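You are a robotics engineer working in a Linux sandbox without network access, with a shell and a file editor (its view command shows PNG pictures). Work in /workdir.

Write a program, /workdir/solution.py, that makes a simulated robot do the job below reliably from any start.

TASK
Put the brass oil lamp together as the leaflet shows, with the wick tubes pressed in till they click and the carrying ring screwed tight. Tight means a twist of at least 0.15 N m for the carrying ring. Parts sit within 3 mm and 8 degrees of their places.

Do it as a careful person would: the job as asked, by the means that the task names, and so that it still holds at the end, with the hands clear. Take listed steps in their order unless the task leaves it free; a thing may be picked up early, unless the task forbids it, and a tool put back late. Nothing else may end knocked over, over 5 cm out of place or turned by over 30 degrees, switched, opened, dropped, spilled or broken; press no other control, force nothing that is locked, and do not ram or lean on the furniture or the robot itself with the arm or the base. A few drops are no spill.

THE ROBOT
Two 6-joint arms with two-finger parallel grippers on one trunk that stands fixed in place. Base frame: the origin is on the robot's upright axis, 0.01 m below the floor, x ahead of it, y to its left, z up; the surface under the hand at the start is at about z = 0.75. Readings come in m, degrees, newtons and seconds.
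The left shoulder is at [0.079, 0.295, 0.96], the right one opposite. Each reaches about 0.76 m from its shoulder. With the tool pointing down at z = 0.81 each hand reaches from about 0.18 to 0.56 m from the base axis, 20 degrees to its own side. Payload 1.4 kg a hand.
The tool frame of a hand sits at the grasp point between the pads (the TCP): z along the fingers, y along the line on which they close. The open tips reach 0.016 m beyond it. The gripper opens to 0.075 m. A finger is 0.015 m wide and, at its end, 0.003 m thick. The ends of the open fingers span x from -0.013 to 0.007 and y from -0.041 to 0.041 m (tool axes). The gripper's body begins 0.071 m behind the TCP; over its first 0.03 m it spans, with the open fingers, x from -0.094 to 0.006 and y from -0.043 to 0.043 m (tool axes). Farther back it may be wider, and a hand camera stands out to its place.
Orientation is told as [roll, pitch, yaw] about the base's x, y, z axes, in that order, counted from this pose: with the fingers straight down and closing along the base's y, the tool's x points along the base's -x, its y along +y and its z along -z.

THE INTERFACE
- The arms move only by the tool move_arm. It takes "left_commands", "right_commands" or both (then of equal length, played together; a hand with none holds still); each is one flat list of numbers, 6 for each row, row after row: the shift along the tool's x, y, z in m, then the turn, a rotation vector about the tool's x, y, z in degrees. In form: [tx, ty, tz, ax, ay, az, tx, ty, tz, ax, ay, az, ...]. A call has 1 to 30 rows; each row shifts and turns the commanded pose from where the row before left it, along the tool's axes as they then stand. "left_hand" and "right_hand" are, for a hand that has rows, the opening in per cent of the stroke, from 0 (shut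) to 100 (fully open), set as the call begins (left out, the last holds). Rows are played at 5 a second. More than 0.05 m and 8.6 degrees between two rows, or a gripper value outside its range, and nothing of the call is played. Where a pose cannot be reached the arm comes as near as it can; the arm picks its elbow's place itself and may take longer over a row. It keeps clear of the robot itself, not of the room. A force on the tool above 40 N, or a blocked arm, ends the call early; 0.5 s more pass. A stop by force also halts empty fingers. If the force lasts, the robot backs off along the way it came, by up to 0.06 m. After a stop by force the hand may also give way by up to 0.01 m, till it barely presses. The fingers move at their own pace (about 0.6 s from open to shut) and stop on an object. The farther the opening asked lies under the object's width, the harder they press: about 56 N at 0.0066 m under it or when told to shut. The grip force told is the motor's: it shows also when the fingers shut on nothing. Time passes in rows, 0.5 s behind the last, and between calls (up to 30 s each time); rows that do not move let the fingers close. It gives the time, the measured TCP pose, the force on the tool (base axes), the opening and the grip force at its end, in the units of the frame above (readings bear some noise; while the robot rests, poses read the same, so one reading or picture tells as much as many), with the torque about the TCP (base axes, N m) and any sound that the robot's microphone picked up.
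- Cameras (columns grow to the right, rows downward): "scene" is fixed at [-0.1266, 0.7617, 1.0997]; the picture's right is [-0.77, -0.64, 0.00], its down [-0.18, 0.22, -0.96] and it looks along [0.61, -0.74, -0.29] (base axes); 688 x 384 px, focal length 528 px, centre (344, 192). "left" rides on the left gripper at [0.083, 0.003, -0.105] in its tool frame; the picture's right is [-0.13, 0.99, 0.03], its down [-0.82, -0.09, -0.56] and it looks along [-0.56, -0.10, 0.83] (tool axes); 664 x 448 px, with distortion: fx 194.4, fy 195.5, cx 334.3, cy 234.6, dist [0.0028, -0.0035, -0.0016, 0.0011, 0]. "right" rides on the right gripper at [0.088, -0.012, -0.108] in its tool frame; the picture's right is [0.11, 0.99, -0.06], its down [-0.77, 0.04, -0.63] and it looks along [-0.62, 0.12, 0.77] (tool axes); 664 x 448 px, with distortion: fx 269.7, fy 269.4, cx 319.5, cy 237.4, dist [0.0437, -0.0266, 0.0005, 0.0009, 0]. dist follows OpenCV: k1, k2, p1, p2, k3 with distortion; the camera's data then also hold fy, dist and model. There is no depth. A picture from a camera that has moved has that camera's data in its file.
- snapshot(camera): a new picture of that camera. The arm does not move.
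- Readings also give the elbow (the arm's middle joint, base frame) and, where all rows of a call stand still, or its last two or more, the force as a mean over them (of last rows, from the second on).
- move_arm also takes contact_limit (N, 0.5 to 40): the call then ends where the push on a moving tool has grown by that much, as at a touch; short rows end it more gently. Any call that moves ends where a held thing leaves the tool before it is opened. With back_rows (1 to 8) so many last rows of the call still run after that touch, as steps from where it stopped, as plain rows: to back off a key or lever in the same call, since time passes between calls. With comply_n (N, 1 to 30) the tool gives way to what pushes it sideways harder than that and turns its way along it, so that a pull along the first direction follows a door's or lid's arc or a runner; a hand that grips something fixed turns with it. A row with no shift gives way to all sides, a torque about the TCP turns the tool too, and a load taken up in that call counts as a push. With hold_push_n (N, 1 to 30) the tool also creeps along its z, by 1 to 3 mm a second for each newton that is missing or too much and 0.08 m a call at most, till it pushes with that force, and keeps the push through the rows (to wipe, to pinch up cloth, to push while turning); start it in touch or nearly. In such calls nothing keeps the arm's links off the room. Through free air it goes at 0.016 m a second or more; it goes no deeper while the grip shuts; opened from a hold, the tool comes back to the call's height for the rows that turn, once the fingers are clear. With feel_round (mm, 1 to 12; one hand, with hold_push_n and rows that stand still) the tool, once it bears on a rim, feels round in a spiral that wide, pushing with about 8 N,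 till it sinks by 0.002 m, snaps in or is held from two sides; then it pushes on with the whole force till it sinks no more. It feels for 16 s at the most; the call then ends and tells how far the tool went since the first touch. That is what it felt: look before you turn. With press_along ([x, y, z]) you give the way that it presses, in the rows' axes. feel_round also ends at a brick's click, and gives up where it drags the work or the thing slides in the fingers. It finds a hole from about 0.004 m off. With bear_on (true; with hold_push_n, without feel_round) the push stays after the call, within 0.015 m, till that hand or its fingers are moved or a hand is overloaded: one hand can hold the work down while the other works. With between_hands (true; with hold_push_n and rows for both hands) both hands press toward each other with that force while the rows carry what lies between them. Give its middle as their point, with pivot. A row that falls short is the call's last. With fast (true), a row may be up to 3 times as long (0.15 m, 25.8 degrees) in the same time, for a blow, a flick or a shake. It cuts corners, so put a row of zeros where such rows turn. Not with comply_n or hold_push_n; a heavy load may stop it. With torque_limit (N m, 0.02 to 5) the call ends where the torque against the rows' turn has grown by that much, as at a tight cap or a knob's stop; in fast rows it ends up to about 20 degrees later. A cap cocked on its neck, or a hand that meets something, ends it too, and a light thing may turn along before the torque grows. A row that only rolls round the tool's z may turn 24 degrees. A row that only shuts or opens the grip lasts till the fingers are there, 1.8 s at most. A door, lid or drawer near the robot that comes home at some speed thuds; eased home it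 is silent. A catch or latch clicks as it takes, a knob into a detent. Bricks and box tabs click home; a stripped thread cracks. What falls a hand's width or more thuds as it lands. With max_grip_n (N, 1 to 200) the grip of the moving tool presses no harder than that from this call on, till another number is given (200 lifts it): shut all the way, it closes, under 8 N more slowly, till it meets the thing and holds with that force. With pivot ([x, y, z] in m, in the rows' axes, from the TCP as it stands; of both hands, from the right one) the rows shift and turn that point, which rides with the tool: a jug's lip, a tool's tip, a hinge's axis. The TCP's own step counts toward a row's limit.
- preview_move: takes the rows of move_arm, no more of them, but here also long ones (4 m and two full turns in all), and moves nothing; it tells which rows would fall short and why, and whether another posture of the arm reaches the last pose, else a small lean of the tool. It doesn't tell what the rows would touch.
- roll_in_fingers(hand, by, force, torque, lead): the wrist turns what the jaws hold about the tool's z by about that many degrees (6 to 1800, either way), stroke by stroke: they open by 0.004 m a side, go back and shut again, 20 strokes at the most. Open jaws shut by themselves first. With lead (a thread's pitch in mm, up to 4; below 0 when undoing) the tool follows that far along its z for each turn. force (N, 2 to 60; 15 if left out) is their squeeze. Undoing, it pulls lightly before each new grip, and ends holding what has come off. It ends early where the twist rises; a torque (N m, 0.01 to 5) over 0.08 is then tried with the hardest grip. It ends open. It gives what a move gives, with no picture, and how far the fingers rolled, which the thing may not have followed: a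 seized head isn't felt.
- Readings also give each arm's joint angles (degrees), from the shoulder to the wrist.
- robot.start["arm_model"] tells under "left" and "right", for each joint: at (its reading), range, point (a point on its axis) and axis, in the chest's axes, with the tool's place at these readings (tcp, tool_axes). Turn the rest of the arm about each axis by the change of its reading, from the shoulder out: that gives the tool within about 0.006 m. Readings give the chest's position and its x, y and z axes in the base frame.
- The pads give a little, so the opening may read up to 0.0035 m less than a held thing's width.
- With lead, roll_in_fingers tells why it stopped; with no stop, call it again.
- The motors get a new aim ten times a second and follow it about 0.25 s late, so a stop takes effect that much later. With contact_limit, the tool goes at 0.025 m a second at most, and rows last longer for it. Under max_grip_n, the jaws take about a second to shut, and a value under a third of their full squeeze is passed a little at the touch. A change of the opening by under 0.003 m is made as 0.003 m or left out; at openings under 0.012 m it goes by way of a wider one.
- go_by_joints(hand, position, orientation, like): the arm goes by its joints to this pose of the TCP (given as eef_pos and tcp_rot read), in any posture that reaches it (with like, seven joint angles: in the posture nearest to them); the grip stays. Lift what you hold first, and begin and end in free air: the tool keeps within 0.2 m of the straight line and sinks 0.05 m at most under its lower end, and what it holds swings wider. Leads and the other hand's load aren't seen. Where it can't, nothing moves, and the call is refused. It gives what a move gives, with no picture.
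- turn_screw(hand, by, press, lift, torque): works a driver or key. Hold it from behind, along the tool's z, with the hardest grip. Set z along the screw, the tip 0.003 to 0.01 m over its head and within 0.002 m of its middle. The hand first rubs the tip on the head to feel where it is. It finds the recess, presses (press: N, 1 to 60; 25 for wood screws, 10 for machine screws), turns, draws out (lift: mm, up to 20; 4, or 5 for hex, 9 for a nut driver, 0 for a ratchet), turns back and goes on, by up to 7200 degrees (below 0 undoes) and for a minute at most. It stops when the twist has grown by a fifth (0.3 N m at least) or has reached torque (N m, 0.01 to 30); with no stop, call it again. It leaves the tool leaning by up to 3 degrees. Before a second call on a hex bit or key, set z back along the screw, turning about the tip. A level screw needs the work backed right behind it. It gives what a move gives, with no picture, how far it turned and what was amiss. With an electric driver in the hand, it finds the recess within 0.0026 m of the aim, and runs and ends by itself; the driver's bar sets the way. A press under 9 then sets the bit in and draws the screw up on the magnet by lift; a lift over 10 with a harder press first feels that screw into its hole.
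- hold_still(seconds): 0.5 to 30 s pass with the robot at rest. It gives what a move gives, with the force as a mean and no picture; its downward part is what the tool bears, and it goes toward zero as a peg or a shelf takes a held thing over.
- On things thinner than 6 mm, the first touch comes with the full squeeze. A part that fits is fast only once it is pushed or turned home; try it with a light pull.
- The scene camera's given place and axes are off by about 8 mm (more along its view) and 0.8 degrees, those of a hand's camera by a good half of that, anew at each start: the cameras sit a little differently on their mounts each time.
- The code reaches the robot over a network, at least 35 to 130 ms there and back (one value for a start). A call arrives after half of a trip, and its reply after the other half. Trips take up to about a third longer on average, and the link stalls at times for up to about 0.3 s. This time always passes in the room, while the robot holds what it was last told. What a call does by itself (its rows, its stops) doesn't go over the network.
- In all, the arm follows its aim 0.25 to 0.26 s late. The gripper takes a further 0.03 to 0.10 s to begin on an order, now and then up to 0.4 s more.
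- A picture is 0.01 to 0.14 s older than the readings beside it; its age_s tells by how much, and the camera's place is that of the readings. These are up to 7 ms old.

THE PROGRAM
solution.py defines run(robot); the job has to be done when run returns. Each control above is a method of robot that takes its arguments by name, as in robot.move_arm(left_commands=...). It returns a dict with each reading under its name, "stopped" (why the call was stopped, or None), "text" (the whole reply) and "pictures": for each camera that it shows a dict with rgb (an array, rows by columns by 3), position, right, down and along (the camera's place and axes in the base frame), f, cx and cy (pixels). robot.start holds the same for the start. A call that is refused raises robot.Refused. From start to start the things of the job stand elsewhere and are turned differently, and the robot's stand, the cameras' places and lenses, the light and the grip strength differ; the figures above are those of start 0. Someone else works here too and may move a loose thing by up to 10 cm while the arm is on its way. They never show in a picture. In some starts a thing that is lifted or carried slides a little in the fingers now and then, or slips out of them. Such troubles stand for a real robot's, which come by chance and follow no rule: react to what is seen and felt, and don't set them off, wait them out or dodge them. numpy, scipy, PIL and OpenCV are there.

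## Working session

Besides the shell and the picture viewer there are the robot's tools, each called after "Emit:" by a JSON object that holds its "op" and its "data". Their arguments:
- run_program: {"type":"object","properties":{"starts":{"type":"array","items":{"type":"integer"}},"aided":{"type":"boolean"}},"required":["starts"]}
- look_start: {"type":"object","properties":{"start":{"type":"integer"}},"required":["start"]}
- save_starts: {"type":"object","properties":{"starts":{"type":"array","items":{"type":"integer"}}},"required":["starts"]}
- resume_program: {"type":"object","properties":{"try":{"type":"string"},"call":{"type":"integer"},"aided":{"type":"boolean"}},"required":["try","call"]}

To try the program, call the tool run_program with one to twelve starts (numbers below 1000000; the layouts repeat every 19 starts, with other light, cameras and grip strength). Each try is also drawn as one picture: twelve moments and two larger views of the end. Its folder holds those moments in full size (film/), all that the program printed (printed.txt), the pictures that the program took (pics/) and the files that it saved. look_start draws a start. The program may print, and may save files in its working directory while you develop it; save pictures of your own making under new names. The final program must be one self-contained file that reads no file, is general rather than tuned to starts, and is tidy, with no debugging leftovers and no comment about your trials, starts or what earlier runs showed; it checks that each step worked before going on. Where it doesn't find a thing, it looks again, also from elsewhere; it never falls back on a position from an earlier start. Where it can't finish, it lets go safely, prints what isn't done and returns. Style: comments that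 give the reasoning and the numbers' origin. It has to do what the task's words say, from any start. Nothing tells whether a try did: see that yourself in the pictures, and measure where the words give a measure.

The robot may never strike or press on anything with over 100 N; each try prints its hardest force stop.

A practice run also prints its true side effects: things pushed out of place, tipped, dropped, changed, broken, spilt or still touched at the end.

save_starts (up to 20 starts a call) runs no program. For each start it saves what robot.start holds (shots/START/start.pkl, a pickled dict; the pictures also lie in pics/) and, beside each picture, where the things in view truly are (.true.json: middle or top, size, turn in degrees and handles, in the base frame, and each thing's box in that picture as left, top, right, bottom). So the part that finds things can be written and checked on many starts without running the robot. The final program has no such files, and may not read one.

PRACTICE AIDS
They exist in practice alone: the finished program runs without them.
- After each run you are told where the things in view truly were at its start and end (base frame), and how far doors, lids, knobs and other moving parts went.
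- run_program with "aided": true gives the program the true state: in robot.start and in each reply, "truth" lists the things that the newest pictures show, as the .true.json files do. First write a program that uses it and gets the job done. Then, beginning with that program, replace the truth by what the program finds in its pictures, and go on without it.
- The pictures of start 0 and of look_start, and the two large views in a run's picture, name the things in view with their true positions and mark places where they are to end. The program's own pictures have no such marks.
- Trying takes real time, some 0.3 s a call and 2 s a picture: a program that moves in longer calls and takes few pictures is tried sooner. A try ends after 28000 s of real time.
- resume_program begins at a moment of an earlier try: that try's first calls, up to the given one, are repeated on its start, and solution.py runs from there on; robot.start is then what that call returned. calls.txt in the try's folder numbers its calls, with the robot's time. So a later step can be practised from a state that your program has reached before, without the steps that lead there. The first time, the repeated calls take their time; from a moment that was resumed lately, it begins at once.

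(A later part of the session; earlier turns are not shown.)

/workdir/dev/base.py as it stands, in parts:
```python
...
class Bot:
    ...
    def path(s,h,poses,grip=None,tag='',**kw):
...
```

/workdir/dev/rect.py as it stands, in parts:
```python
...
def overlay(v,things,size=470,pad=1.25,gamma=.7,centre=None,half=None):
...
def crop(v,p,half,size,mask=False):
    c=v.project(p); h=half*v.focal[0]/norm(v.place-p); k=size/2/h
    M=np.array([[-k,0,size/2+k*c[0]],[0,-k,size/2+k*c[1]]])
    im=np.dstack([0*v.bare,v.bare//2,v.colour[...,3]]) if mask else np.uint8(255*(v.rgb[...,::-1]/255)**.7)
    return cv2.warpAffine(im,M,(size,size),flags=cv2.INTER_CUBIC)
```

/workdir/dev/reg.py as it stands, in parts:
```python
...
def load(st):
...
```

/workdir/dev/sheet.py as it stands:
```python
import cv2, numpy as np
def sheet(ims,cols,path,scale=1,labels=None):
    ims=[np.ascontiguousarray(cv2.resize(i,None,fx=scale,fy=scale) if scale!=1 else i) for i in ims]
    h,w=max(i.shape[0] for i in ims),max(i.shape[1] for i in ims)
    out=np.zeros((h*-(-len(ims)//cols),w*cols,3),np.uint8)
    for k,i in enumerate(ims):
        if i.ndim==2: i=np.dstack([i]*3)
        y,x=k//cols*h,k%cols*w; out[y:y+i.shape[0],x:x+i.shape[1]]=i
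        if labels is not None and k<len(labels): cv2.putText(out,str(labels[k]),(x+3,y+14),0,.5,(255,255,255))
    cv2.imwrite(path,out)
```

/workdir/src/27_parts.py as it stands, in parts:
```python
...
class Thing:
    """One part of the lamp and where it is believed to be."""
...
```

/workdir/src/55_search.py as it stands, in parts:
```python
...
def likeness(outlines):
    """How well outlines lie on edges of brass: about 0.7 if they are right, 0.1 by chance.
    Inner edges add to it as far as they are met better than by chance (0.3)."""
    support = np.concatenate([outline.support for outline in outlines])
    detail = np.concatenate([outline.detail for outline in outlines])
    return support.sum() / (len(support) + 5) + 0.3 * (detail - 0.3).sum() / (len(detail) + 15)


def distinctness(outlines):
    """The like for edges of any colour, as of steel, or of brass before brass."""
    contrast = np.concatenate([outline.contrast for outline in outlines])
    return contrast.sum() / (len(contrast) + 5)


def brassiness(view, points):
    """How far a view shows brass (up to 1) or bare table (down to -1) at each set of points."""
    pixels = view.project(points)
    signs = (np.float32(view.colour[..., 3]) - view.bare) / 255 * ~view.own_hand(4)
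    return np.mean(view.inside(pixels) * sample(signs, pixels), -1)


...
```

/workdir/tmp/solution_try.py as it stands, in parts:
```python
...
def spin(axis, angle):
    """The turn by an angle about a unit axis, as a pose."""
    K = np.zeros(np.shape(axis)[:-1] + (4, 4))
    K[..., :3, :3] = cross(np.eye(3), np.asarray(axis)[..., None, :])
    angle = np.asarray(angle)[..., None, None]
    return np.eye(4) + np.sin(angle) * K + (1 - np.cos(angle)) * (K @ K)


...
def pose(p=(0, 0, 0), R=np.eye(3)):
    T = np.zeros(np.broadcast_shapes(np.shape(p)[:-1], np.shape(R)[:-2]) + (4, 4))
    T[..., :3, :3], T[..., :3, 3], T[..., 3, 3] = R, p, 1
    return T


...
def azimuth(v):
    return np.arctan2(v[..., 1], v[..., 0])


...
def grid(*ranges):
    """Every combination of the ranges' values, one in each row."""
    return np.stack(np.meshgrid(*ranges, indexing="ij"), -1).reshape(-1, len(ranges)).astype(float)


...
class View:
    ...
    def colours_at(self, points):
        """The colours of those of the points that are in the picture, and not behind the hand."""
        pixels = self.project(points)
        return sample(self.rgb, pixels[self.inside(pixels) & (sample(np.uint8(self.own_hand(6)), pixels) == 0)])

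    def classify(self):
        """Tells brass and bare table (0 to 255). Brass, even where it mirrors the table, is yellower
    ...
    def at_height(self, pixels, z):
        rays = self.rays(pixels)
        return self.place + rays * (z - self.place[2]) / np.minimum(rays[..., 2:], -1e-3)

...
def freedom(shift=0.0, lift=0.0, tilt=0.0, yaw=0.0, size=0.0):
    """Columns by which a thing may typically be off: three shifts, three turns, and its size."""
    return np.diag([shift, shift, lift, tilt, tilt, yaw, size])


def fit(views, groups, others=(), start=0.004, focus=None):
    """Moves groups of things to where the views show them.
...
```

View /workdir/tmp/sheet.png

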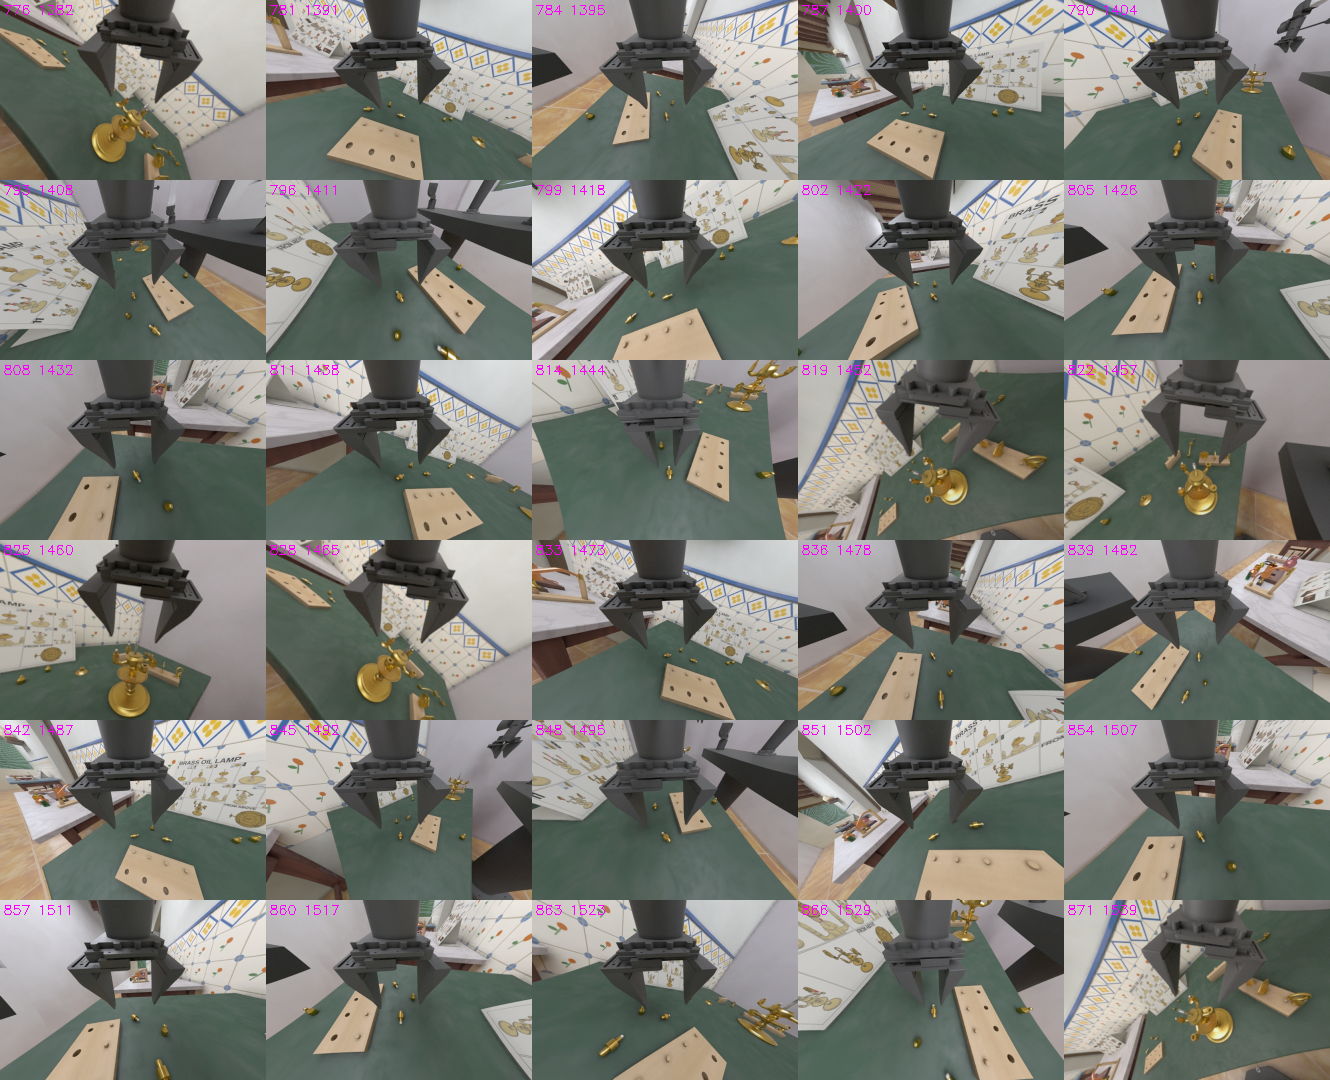

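```bash
cd /workdir/dev; cat ../src/30_view.py; grep -n "    def look" -A34 ../src/40_arm.py ../src/60_bench.py; grep -n "tried" ../src/6*.py ../src/4*.py; python - <<'E'
import glob,os,json,cv2,numpy as np
from sheet import sheet
r='/workdir/runs/066_start139'
calls=[l.split() for l in open(r+'/calls.txt')]
snaps=[int(c[0]) for c in calls if c[3]=='snapshot']
fs=dict(zip(snaps,sorted(glob.glob(r+'/pics/*.png'),key=lambda f:int(os.path.basename(f).split('_')[0]))[3:]))
for n in (658,698,762,866,970,710,814,918,1028,1080,1132,1184,1236):
    c=json.load(open(fs[n][:-3]+'json')); print(n,np.round(c['position'],3),np.round(c['along'],3),np.round(c['right'],2),c.get('age_s'))
sheet([cv2.imread(fs[n])[::-1,::-1] for n in (866,970,814,1236)],2,'/workdir/tmp/sheet.png')
E
```

```text
# ---------------------------------------------------------------- pictures

def picture_pose(picture):
    u, _, v = np.linalg.svd(np.array([picture[k] for k in ("right", "down", "along")], float).T)
    return pose(picture["position"], u @ v)


def sample(image, pixels):
    """The image's values at any array of pixel positions."""
    flat = np.float32(np.clip(pixels, -9, 2000)).reshape(-1, 2)
    padded = np.resize(flat, (len(flat) // 1024 + 1, 1024, 2))
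    values = cv2.remap(image, padded, None, cv2.INTER_LINEAR, borderMode=cv2.BORDER_REPLICATE)
    return np.float32(values.reshape(-1, *image.shape[2:])[:len(flat)]).reshape(pixels.shape[:-1] + image.shape[2:])


class View:
    """One picture and the true pose T of its camera (x right, y down, z along)."""

    def __init__(self, picture, arm=None, q=None, slack=None, opening=STROKE):
        self.rgb = np.ascontiguousarray(picture["rgb"], np.uint8)
        self.focal = np.array([picture["f"], picture.get("fy", picture["f"])], float)
        self.centre = np.array([picture["cx"], picture["cy"]]) - 0.5   # told from the pixels' corner
        self.dist = np.array(picture.get("dist", np.zeros(5)), float)
        self.size = np.array(self.rgb.shape[1::-1])
        self.arm, self.q, self.slack, self.opening = arm, q, slack, opening
        self.T = arm.camera_model(q, slack)[0] if arm else picture_pose(picture)
        self.bearings = self.descriptors = self.blur = None
        self.hiders = []   # other pieces of the robot, each with its pose

    @property
    def place(self):
        return self.T[:3, 3]

    @property
    def tool(self):
        return self.T @ inv(self.arm.camera_mount())

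    @property
    def hands(self):
        return hand_solids(self.tool, self.opening) + self.hiders

    def hues(self, colours):
        """Redness, yellowness and brightness against the table's own colour, which takes out the camera's cast."""
        r, g, b = np.moveaxis(np.log((colours + np.float32(4)) / np.float32(self.arm.table_colour + 4)), -1, 0)
        return r - g, g - b, g

    def colours_at(self, points):
        """The colours of those of the points that are in the picture, and not behind the hand."""
        pixels = self.project(points)
        return sample(self.rgb, pixels[self.inside(pixels) & (sample(np.uint8(self.own_hand(6)), pixels) == 0)])

    def classify(self):
        """Tells brass and bare table (0 to 255). Brass, even where it mirrors the table, is yellower
        than the table, and yellower than wood that is as red."""
        smooth = cv2.GaussianBlur(self.rgb, (0, 0), 0.6)
        red, yellow, g = self.hues(smooth)
        brass = np.clip((yellow - self.arm.wood_hue * np.maximum(red, 0) - 0.08) / 0.12, 0, 1)
        bare = np.clip(np.minimum(np.minimum(0.15 - red, 0.14 - np.abs(yellow)), 0.12 - 0.2 * g) / 0.06, 0, 1)
        # A white gleam is brass too if brass surrounds it.
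        count, gleams = cv2.connectedComponents(np.uint8((g > 0.6) & (brass < 0.9)))
        around = cv2.dilate(np.uint16(gleams), np.ones((3, 3), np.uint8))[gleams == 0]
        share = np.bincount(around, brass[gleams == 0], count) / (np.bincount(around, minlength=count) + 1)
        brass[(share > 0.45)[gleams] & (gleams > 0)] = 1
        self.colour, self.bare = np.dstack([smooth, np.uint8(255 * brass)]), np.uint8(255 * bare)

    def panned(self, pixels):
        view = copy.copy(self)
        view.centre = self.centre + pixels
        return view

    def pixels(self, local):
        """Pixels of points in the camera's axes. What is behind it lands far outside."""
        n = local[..., :2] / np.maximum(local[..., 2:], 1e-4)
        k1, k2, p1, p2, _ = self.dist
        inner = n / np.maximum(1, norm(n, axis=-1, keepdims=True) / self.corner())
        x, y = inner[..., 0], inner[..., 1]
        r2 = x * x + y * y
        skew = np.stack([2 * p1 * x * y + p2 * (r2 + 2 * x * x), p1 * (r2 + 2 * y * y) + 2 * p2 * x * y], -1)
        return (n * (1 + k1 * r2 + k2 * r2 * r2)[..., None] + skew) * self.focal + self.centre

    def corner(self):
        """The distortion's formula holds out to the picture's corners only."""
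        return 0.55 * np.hypot(*self.size) / self.focal[0]

    def project(self, points):
        return self.pixels((np.asarray(points, float) - self.place) @ self.T[:3, :3])

    def inside(self, pixels, margin=2):
        return np.all((pixels >= margin) & (pixels <= self.size - 1 - margin), -1)

    def local_rays(self, pixels):
        local = np.ones(np.shape(pixels)[:-1] + (3,))
        local[..., :2] = (pixels - self.centre) / self.focal
        for _ in range(8):
            local[..., :2] += (pixels - self.pixels(local)) / self.focal
        return unit(local)

    def rays(self, pixels):
        return self.local_rays(pixels) @ self.T[:3, :3].T

    def at_height(self, pixels, z):
        rays = self.rays(pixels)
        return self.place + rays * (z - self.place[2]) / np.minimum(rays[..., 2:], -1e-3)

    def shadow(self, solids, grow=0):
        """Which pixels these solids, each with its pose, cover."""
        mask = np.zeros(self.rgb.shape[:2], np.uint8)
        for solid, T in solids:
            for lump in solid.lumps:
                local = apply(inv(self.T) @ T, lump)
                if local[:, 2].min() > 0.005:
                    cv2.fillConvexPoly(mask, cv2.convexHull(np.int32(16 * self.pixels(local))), 1, shift=4)
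        return cv2.dilate(mask, np.ones((2 * grow + 1,) * 2, np.uint8)) > 0

    def own_hand(self, grow):
        return self.shadow(self.hands, grow)

    def find_features(self):
        sift = cv2.SIFT_create(900, contrastThreshold=0.015, enable_precise_upscale=True)
        points, found = sift.detectAndCompute(self.rgb, np.uint8(~self.own_hand(8)))
        found = np.zeros((0, 128), np.float32) if found is None else found
        self.descriptors = np.sqrt(found / np.maximum(found.sum(1, keepdims=True), 1))
        self.bearings = self.local_rays(np.reshape([p.pt for p in points], (-1, 2)))
        # A feature is placed to a quarter of a pixel plus a twentieth of its size.
        self.blur = np.array([0.25 + 0.05 * p.size for p in points]) / self.focal[0]
../src/40_arm.py:210:    def look(self, arm):
../src/40_arm.py-211-        picture = self.robot.snapshot(camera=arm.name)["pictures"][arm.name]
../src/40_arm.py-212-        view = View(picture, arm, arm.q, arm.slack, arm.opening)
../src/40_arm.py-213-        if self.landmarks:
../src/40_arm.py-214-            other = self.other(arm)
../src/40_arm.py-215-            view.hiders = hand_solids(other.tool, other.opening) + [(CAMERA, other.tool), (STAND, np.eye(4))]
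../src/40_arm.py-216-            self.landmarks.locate(view)
../src/40_arm.py-217-            view.classify()
../src/40_arm.py-218-        return view
--
../src/60_bench.py:130:    def look(self, arm):
../src/60_bench.py-131-        """Takes a picture, and notes the parts in whose place it shows bare table."""
../src/60_bench.py-132-        view = self.rig.look(arm)
../src/60_bench.py-133-        bare = view.bare * ~view.own_hand(4)
../src/60_bench.py-134-        for part in self.loose() + self.lamp[:1]:
../src/60_bench.py-135-            pixels = view.project(part.core)
../src/60_bench.py-136-            share = np.mean(view.inside(pixels) * sample(bare, pixels)) / 255
../src/60_bench.py-137-            if part.kind == "foot" and share > 0.1:
../src/60_bench.py-138-                self.trace(part, [view, self.rig.look(self.rig.other(arm))])
../src/60_bench.py-139-            elif share > 0.8 and norm(view.place - part.middle) < 0.45:
../src/60_bench.py-140-                log('doubted', part.kind, part.middle)
../src/60_bench.py-141-                self.doubted.append(part)
../src/60_bench.py-142-        return view
../src/60_bench.py-143-
../src/60_bench.py-144-    def trace(self, foot, views):
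../src/60_bench.py-145-        """Follows a foot that has been moved, at once, since its rod is in the arms' way."""
../src/60_bench.py-146-        shifts = grid(*[np.arange(-0.132, 0.133, 0.004)] * 2, [0])
../src/60_bench.py-147-        merit = sum(brassiness(view, foot.core + shifts[:, None]) for view in views) - 0.5 * norm(shifts, axis=1)
../src/60_bench.py-148-        shift = shifts[np.argmax(merit)]
../src/60_bench.py-149-        log('trace', shift, merit.max())
../src/60_bench.py-150-        if norm(shift) > 0.01:
../src/60_bench.py-151-            for part in self.lamp or [foot]:
../src/60_bench.py-152-                part.T = shifted(part.T, shift)
../src/60_bench.py-153-            self.doubted.append(foot)
../src/60_bench.py-154-
../src/60_bench.py-155-    def close_ups(self, point, distance, count, subject=None, slant=48):
../src/60_bench.py-156-        """Views of a point from several sides, by the nearer of the empty hands."""
../src/60_bench.py-157-        arm, views = min(self.arms, key=lambda arm: (bool(arm.held), norm(arm.root - point))), []
../src/60_bench.py-158-        hiders = [(part.body, part.T) for part in self.parts if part is not subject] + [(STAND, np.eye(4))]
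../src/60_bench.py-159-        hiders = [(solid, T) for solid, T in hiders if solid.depth(apply(inv(T), point)) < -3 * MM]
../src/60_bench.py-160-        self.park(self.rig.other(arm))
../src/60_bench.py-161-        for _ in range(count):
../src/60_bench.py-162-            if self.face(self.space(arm), point, distance, views, hiders, (0, slant)):
../src/60_bench.py-163-                views.append(self.look(arm))
../src/60_bench.py-164-        if len(views) < 2:
../src/65_grips.py:86:    for tool in space.arm.tried:   # if a part is still where a grip was tried, another may do better
../src/65_grips.py:121:            tried = set()
../src/65_grips.py:122:            for k in itertools.takewhile(lambda k: costs[k] < best.cost and len(tried) < 80, np.argsort(costs)):
../src/65_grips.py:125:                if way not in tried:
../src/65_grips.py:126:                    tried.add(way)
../src/40_arm.py:19:    tried = ()                           # the poses at which the hand has been sent to take a part
658 [0.516 0.407 0.926] [-0.018 -0.523 -0.852] [ 0.98  0.17 -0.13] 0.029
698 [0.512 0.432 0.919] [-0.017 -0.696 -0.718] [ 0.99  0.08 -0.1 ] 0.028
762 [0.516 0.407 0.924] [-0.018 -0.523 -0.852] [ 0.98  0.18 -0.13] 0.048
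866 [0.515 0.407 0.926] [-0.018 -0.524 -0.851] [ 0.98  0.18 -0.13] 0.034
970 [0.535 0.36  0.93 ] [-0.164 -0.254 -0.953] [ 0.99 -0.07 -0.15] 0.051
710 [0.435 0.509 0.924] [ 0.291 -0.482 -0.827] [ 0.75  0.65 -0.12] 0.037
814 [0.435 0.508 0.925] [ 0.299 -0.471 -0.83 ] [ 0.73  0.67 -0.12] 0.035
918 [0.434 0.507 0.925] [ 0.308 -0.463 -0.831] [ 0.72  0.68 -0.11] 0.027
1028 [0.475 0.479 0.935] [ 0.019 -0.34  -0.94 ] [ 0.88  0.45 -0.15] 0.039
1080 [0.435 0.508 0.925] [ 0.296 -0.474 -0.829] [ 0.74  0.67 -0.12] 0.036
1132 [0.474 0.479 0.934] [ 0.021 -0.34  -0.94 ] [ 0.87  0.47 -0.15] 0.054
1184 [0.437 0.507 0.925] [ 0.294 -0.476 -0.829] [ 0.74  0.66 -0.12] 0.051
1236 [0.384 0.544 0.882] [ 0.544 -0.654 -0.526] [ 0.74  0.67 -0.07] 0.028
```

View /workdir/tmp/sheet.png

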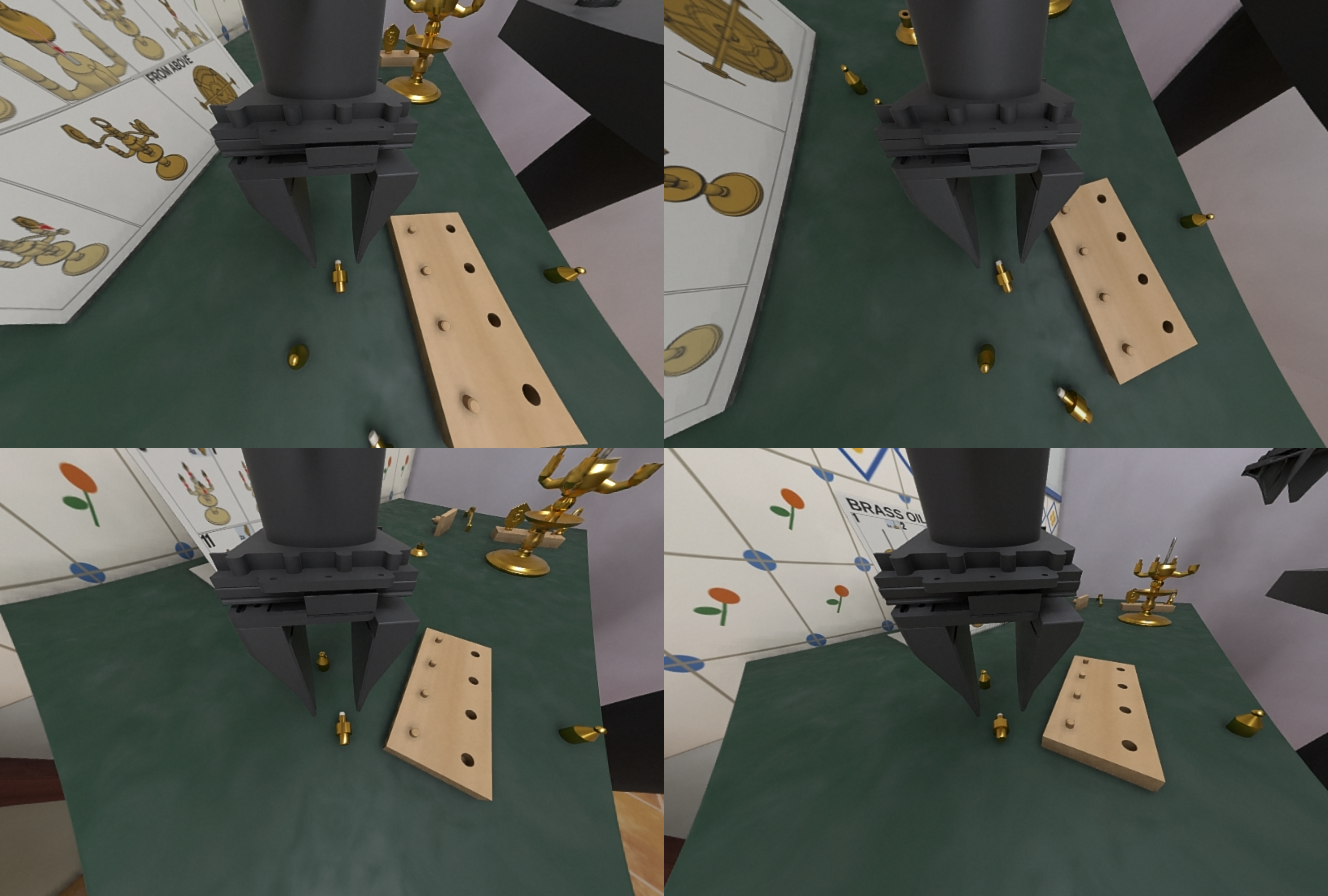

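```bash
cd /workdir; cat src/35_calibration.py
```

```text
# ------------------------------------------------------------- calibration
# The readings are degrees off, but the room stands still: the errors are those
# with which the same features, seen from many postures, fall on the same spots.

def match_pair(a, b, tolerance, ratio):
    """Indices of features of two views that look alike and whose rays nearly meet."""
    likeness = a.descriptors @ b.descriptors.T
    i, j = np.nonzero(likeness > 0.86)
    ra, rb = a.bearings[i] @ a.T[:3, :3].T, b.bearings[j] @ b.T[:3, :3].T
    line = unit(b.place - a.place)
    na, nb = cross(line, ra), cross(line, rb)
    miss = np.abs((na * rb).sum(1)) / np.sqrt((na ** 2 + nb ** 2).sum(1) / 2)
    parallax = np.arccos(np.clip(rb @ line, -1, 1)) - np.arccos(np.clip(ra @ line, -1, 1))
    keep = (miss < tolerance) & ((na * nb).sum(1) > 0) & (parallax > -tolerance) & ((ra * rb).sum(1) > 0.7)
    i, j = i[keep], j[keep]
    distance = np.sqrt(2 - 2 * np.minimum(likeness[i, j], 1))
    keep = np.ones(len(i), bool)
    for index in (i, j):   # tiles repeat: a match has to beat its rivals on both sides
        best, rival = np.full((2, max(likeness.shape)), 0.55)
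        np.minimum.at(best, index, distance)
        np.minimum.at(rival, index, np.where(distance > best[index], distance, 1))
        keep &= distance < ratio * rival[index]
    return i[keep], j[keep]


def rows_to_sparse(values, columns, width):
    rows = np.repeat(np.arange(len(values)), values.shape[1])
    return sparse.csr_matrix((values.ravel(), (rows, columns.ravel())), shape=(len(values), width))


def sighting_terms(places, axes, points, bearings):
    """Misses of points against their bearings, with derivatives by point and camera pose."""
    offset = points - places
    local = np.einsum("...ab,...a->...b", axes, offset)
    seen = local[:, :2] / local[:, 2:]
    by_local = np.concatenate([np.tile(np.eye(2), (len(seen), 1, 1)), -seen[..., None]], 2)
    by_point = by_local / local[:, 2, None, None] @ np.swapaxes(axes, -1, -2)
    by_pose = np.concatenate([-by_point, cross(by_point, offset[:, None])], 2)
    return seen - bearings[:, :2] / bearings[:, 2:], by_point, by_pose


class Landmarks:
    """Features of the room with their places, from which a hand's camera tells its pose."""

    # What the error model leaves unexplained in each joint (rad).
    LEFT_OVER = np.array([.0013, .0007, .0008, .001, .0011, .001])

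    def __init__(self, views, rough):
        self.views = views
        self.arms = list(dict.fromkeys(v.arm for v in views))
        self.extra = np.zeros((len(views), 6))
        for view in views:
            if view.bearings is None:
                view.find_features()
        self.first = np.cumsum([0] + [len(v.blur) for v in views])
        self.owner = np.repeat(np.arange(len(views)), np.diff(self.first))
        self.bearings = np.vstack([v.bearings for v in views])
        self.blur = np.concatenate([v.blur for v in views])
        if rough:   # two cameras, each up to 6 degrees off
            self.fit_pairs(self.match(0.14, 0.72), np.geomspace(0.08, 0.006, 20))
        pairs = self.match(0.02, 0.8)
        misses = self.fit_pairs(pairs, [0.01, 0.01] + [0.005] * 4)
        self.triangulate(pairs[np.abs(misses) < 0.005])
        self.adjust_bundle()
        self.descriptors = np.vstack([v.descriptors for v in views])[self.feature]
        del self.views

    def poses(self, features):
        T = np.array([v.T for v in self.views])[self.owner[features]]
        return T[:, :3, 3], T[:, :3, :3]

    def rays(self, features):
        places, axes = self.poses(features)
        return places, np.einsum("nab,nb->na", axes, self.bearings[features])

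    def match(self, tolerance, ratio):
        pairs = [np.zeros((0, 2), int)]
        for (m, a), (n, b) in itertools.combinations(enumerate(self.views), 2):
            if 0.02 < norm(a.place - b.place) < 0.45:
                i, j = match_pair(a, b, tolerance, ratio)
                if len(i) >= 6:
                    pairs.append(np.c_[self.first[m] + i, self.first[n] + j])
        pairs = np.vstack(pairs)
        if len(pairs) < 200:
            raise Failed("too few features in the pictures to calibrate the arms")
        return pairs

    def improve(self, hessian, gradient):
        """A Gauss-Newton step on the arms' errors, from the cost's derivatives by the views' poses."""
        count, spread = len(self.views), ERROR_SPREAD.ravel()
        shared = len(spread) * len(self.arms)
        D = np.zeros((count, 6, shared + 6 * count))
        for k, view in enumerate(self.views):
            _, by_errors, J = view.arm.camera_model(view.q, view.slack, self.extra[k])
            at = len(spread) * self.arms.index(view.arm)
            D[k, :, at:at + len(spread)] = by_errors * spread
            D[k, :, shared + 6 * k:shared + 6 * k + 6] = J * self.LEFT_OVER
        D = D.reshape(6 * count, -1)
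        now = np.r_[np.ravel([(a.errors - ERROR_MEAN) / np.maximum(ERROR_SPREAD, 1e-9) for a in self.arms]),
                    np.ravel(self.extra / self.LEFT_OVER)]
        hessian, gradient = D.T @ hessian @ D + np.eye(len(now)), D.T @ gradient + now
        for k, arm in enumerate(self.arms):   # over the work, the fingertips are only some millimetres off
            q = arm.inverse(hand_pose((0.38, arm.root[1] / 2, 0.82), 0, 0))
            camera, by_errors, _ = arm.camera_model(q, 0.0)
            tip = arm.true_pose(q)[:3, 3]
            by_errors[:, 6:12] = 0
            A = (by_errors[:3] + np.cross(by_errors[3:].T, tip - camera[:3, 3]).T) * spread / 0.003
            own = slice(k * len(spread), (k + 1) * len(spread))
            hessian[own, own] += A.T @ A
            gradient[own] += A.T @ (tip - arm.forward(q)[:3, 3]) / 0.003
        step = -np.linalg.solve(hessian, gradient)
        for arm, change in zip(self.arms, step[:shared].reshape((-1,) + ERROR_SPREAD.shape)):
            arm.errors = arm.errors + change * ERROR_SPREAD
        self.extra += step[shared:].reshape(-1, 6) * self.LEFT_OVER
        for view, extra in zip(self.views, self.extra):
            view.T = view.arm.camera_model(view.q, view.slack, extra)[0]
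        return D @ step

    def fit_pairs(self, pairs, scales):
        """Makes the rays of matched features meet, heeding ever fewer that miss widely."""
        columns = (6 * self.owner[pairs][..., None] + np.arange(6)).reshape(-1, 12)
        for scale in scales:
            (pa, a), (pb, b) = self.rays(pairs[:, 0]), self.rays(pairs[:, 1])
            line = pb - pa
            size = np.sqrt((cross(line, a) ** 2 + cross(line, b) ** 2).sum(1, keepdims=True) / 2)
            miss = (cross(a, b) * line).sum(1, keepdims=True) / size
            by_line = cross(a, b) / size - miss * line / (line ** 2).sum(1, keepdims=True)
            weight = 1 / (1 + (miss / scale) ** 2) / scale
            J = np.c_[-by_line, cross(a, cross(b, line)) / size, by_line, cross(b, cross(line, a)) / size]
            J = rows_to_sparse(J * weight, columns, 6 * len(self.views))
            self.improve((J.T @ J).toarray(), J.T @ (miss * weight)[:, 0])
        return miss[:, 0]

    def triangulate(self, pairs):
        links = sparse.csr_matrix((np.ones(len(pairs)), pairs.T), shape=(len(self.owner),) * 2)
        links = (links + links.T).tocsr()
        degree = np.diff(links.indptr)
        places, rays = self.rays(np.arange(len(degree)))
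        free, points, tracks = degree > 0, [], []
        for seed in np.argsort(-degree)[:np.sum(degree > 1)]:
            if not free[seed]:
                continue
            track = links[seed].indices
            track = np.union1d(track, links[track].indices)
            track = track[free[track]]
            across = np.eye(3) - rays[track, :, None] * rays[track, None]
            miss = np.zeros(len(track))
            for _ in range(6):
                weighted = across / (1 + (miss / 0.004) ** 2)[:, None, None]
                point = np.linalg.solve(weighted.sum(0) + 1e-10 * np.eye(3),
                                        np.einsum("nab,nb->a", weighted, places[track]))
                miss = norm(unit(point - places[track]) - rays[track], axis=1)
            track = track[miss < 0.008]
            if len(track) >= 3 and (rays[track] @ rays[track].T).min() < 0.99:
                free[track] = False
                points.append(point)
                tracks.append(track)
        if len(points) < 50:
            raise Failed("too few features in the pictures to calibrate the arms")
        self.points, self.feature = np.array(points), np.concatenate(tracks)
        self.point_of = np.repeat(np.arange(len(tracks)), [len(t) for t in tracks])

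    def adjust_bundle(self):
        blur = self.blur[self.feature]
        pose_columns = np.repeat(6 * self.owner[self.feature, None] + np.arange(6), 2, 0)
        point_columns = np.repeat(3 * self.point_of[:, None] + np.arange(3), 2, 0)
        count = len(self.points)
        for _ in range(6):
            miss, by_point, by_pose = sighting_terms(*self.poses(self.feature), self.points[self.point_of],
                                                     self.bearings[self.feature])
            weight = 1 / np.sqrt(blur ** 2 + (miss ** 2).sum(1) / 2)[:, None]
            by_point, by_pose, miss = by_point * weight[..., None], by_pose * weight[..., None], miss * weight
            A = rows_to_sparse(by_pose.reshape(-1, 6), pose_columns, 6 * len(self.views))
            B = rows_to_sparse(by_point.reshape(-1, 3), point_columns, 3 * count)
            blocks = np.tile(10 * np.eye(3), (count, 1, 1))
            np.add.at(blocks, self.point_of, np.swapaxes(by_point, 1, 2) @ by_point)
            self.doubt = np.linalg.inv(blocks)
            doubt = sparse.bsr_matrix((self.doubt, np.arange(count), np.arange(count + 1)))
            mixed, pull = A.T @ B, B.T @ miss.ravel()
            step = self.improve((A.T @ A - mixed @ doubt @ mixed.T).toarray(),
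                                A.T @ miss.ravel() - mixed @ (doubt @ pull))
            self.points -= (doubt @ (pull + mixed.T @ step)).reshape(-1, 3)

    def locate(self, view):
        """Corrects a new view's pose by the landmarks; returns the correction of each joint."""
        view.find_features()
        expected = unit(apply(inv(view.T), self.points))[self.point_of]
        near = cKDTree(expected).sparse_distance_matrix(cKDTree(view.bearings), 0.025, output_type="ndarray")
        likeness = (self.descriptors[near["i"]] * view.descriptors[near["j"]]).sum(1)
        near = near[np.argsort(-likeness)[:np.sum(likeness > 0.9)]]
        near = near[np.unique(near["j"], return_index=True)[1]]
        index, feature = self.point_of[near["i"]], near["j"]
        extra = np.zeros(6)
        for slackness in (8, 4, 2, 1.5, 1.5, 1.5) if len(index) >= 10 else ():
            T, _, J = view.arm.camera_model(view.q, view.slack, extra)
            miss, by_point, by_pose = sighting_terms(T[:3, 3], T[:3, :3], self.points[index], view.bearings[feature])
            variance = view.blur[feature] ** 2 + np.einsum("nia,nab,nib->n", by_point, self.doubt[index], by_point)
            weight = 1 / np.sqrt(variance) / (1 + (miss ** 2).sum(1) / variance / slackness ** 2)
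            A = (by_pose * weight[:, None, None]).reshape(-1, 6) @ J
            prior = 1 / (1.5 * self.LEFT_OVER) ** 2
            extra -= np.linalg.solve(A.T @ A + np.diag(prior), A.T @ (miss * weight[:, None]).ravel() + prior * extra)
        view.T = view.arm.camera_model(view.q, view.slack, extra)[0]
        view.support = len(index)   #dev
        return extra
```

```bash
cd /workdir/dev; grep -n "def learn_table_colours" -A32 ../src/*.py | cut -d- -f3- | head -50; grep -n "wood_hue" ../src/40_arm.py; grep -h " wood " ../runs/061*/log.txt; cat > t139.py <<'E'
from rect import *
import types
sol.log=lambda *a:None
r='/workdir/runs/066_start139'
snaps=[int(l.split()[0]) for l in open(r+'/calls.txt') if l.split()[3]=='snapshot']
fs=dict(zip(snaps,sorted(glob.glob(r+'/pics/*.png'),key=lambda f:int(os.path.basename(f).split('_')[0]))[3:]))
class V(View):
    hands=[]
def view(n,tc,wh):
    v=V(dict(json.load(open(fs[n][:-3]+'json')),rgb=cv2.imread(fs[n])[...,::-1]))
    v.arm=types.SimpleNamespace(table_colour=tc,wood_hue=wh)
    if tc is not None: v.classify()
    return v
pts=grid(np.linspace(.3,.6,20),np.linspace(-.4,.4,40),[.75])
tc=np.median(np.vstack([view(n,None,0).colours_at(pts) for n in snaps[:30] if 'left' in fs[n]]),0); print(tc)
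ims=[]
for n,w,b in ((866,(339,261),(340,291)),(970,(335,263),(343,291)),(814,(343,265),(345,296)),(1236,(336,267),(337,290))):
  for wh in (.9,1.3,1.8):
    v=view(n,tc,wh); W,B=(v.at_height(np.array([663,447])-np.array(p,float),.756) for p in (w,b))
    t=Thing('tube',pose((W+B)/2)@spin(Z,azimuth(W-B))@spin(Y,np.pi/2)@pose(-.0155*Z),.975)
    for _ in range(2): o=fit([v],[([t],freedom(.003,.002,.05,.08))],[])[0][0]
    print(n,wh,round(likeness(o),2),len(o[0].support),round(float(brassiness(v,t.core)),2),round(distinctness(o),2))
    if wh==1.3: ims+=[overlay(v,[t],300,1.5),crop(v,t.middle,.025,300,True)]
sheet(ims,4,'/workdir/tmp/sheet.png')
E
python t139.py
```

```text
../src/53_table.py:3:def learn_table_colours(views):
    """Each camera's colour of the table, which fills most of the space before the robot."""
    spots = grid(np.arange(0.36, 0.56, 0.01), np.arange(-0.45, 0.45, 0.01), [0.75])
    for arm in {view.arm for view in views}:
        arm.table_colour = np.median(np.vstack([view.colours_at(spots) for view in views if view.arm is arm]), 0)
    for view in views:
        view.classify()


def learn_wood_hues(views, table):
    """How yellow, for its redness, wood is in each camera; that shifts with the table's own colour.
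    The wooden holders make up about the least yellow third of what is reddish on the table."""
    spots = table.spots[((table.heights > 0.008) & (table.margin > 0.01)).ravel()]
    spots = np.c_[spots, np.full(len(spots), table.z + 0.012)]
    for arm in {view.arm for view in views}:
        red, yellow, _ = np.hstack([view.hues(view.colours_at(spots)) for view in views if view.arm is arm])
        hue = float(np.percentile((yellow[red > 0.25] + 0.05) / red[red > 0.25], 17))   # 0.05 for the grain
        arm.wood_hue = max(0.15, min(hue, 0.25 + hue / 2))   # very yellow wood leaves less room for brass
    for view in views:
        view.classify()


class Table:
    """The table top, and how high anything other than the lamp's parts stands on it."""

    CELL = 0.005
    XS, YS = np.arange(0.1, 0.95, CELL), np.arange(-0.85, 0.85, CELL)   # as far as the arms reach
    TALL = 0.1

    def __init__(self, views):
        masks = {view: np.dstack([view.bare, np.uint8(~view.own_hand(6))]) for view in views}
        self.spots = grid(self.XS, self.YS)
        # At the top's height the views agree best on where its edges are (things on it add 5 mm).
20:    table_colour, wood_hue = None, 0.55   # as its camera shows them; both are learnt from the survey
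68 110s wood [0.54, 0.58]
68 106s wood [0.19, 0.36]
68 108s wood [0.28, 0.5]
68 108s wood [0.2, 0.26]
68 112s wood [0.43, 0.5]
68 105s wood [0.21, 0.25]
68 104s wood [0.51, 0.52]
68 107s wood [0.45, 0.52]
68 106s wood [0.62, 0.64]
68 108s wood [0.62, 0.63]
[49. 61. 52.]
866 0.9 0.46 43 0.96 0.55
866 1.3 0.34 40 0.7 0.49
866 1.8 0.21 38 0.07 0.51
970 0.9 0.6 44 0.91 0.61
970 1.3 0.34 44 0.29 0.61
970 1.8 0.21 43 0.02 0.55
814 0.9 0.39 38 0.97 0.48
814 1.3 0.28 38 0.55 0.49
814 1.8 0.22 38 0.03 0.5
1236 0.9 0.51 33 0.97 0.55
1236 1.3 0.35 33 0.5 0.51
1236 1.8 0.3 34 0.19 0.51
```

View /workdir/tmp/sheet.png

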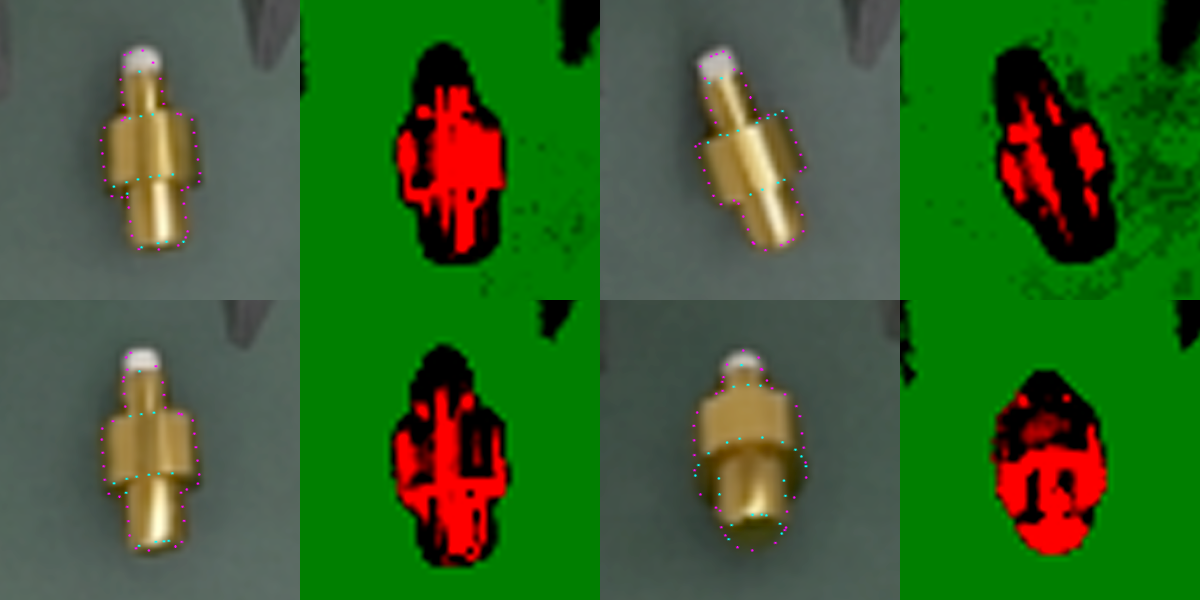

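```bash
cd /workdir; md5sum solution.py runs/06[456]_start*/solution.py | cut -d' ' -f1 | uniq -c; cat runs/06[456]_start*/printed.txt | sed 's/.*the held thing left.*/slip/' | sort | uniq -c | sort -rn; mkdir -p /tmp/iso && cp solution.py /tmp/iso && cd /tmp/iso && python -c "import solution; print(callable(solution.run))"; grep -c -E "open\(|imread|np\.load|pickle|sys\.path" solution.py
```

```text
     20 067b87561b9704ba6da10c8501d94f7c
     19 the lamp is put together
     14 setback: the tube is no longer where it was
      7 slip
      3 setback: the fingers do not get to their place
      3 setback: the cap is no longer where it was
      2 setback: there is no way to get hold of the cap
      2 setback: the foot is not on its spot
      2 setback: the dish is no longer where it was
      1 setback: there is no way to get hold of the lid
      1 setback: there is no way to get hold of the ball
      1 setback: the tube is not put in
      1 setback: the tube does not go in
      1 setback: the shield is no longer where it was
      1 setback: the shield does not go in
      1 setback: the lid is no longer where it was
      1 setback: the lamp is not where it was
      1 setback: the foot is no longer where it was
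      1 setback: the font is no longer where it was
      1 setback: the fingers missed the cap
      1 setback: the fingers missed the arm
      1 setback: the baluster is not put in
      1 setback: the ball is no longer where it was
      1 setback: the arm is not put in
      1 setback: no free way for the left arm
True
0
```

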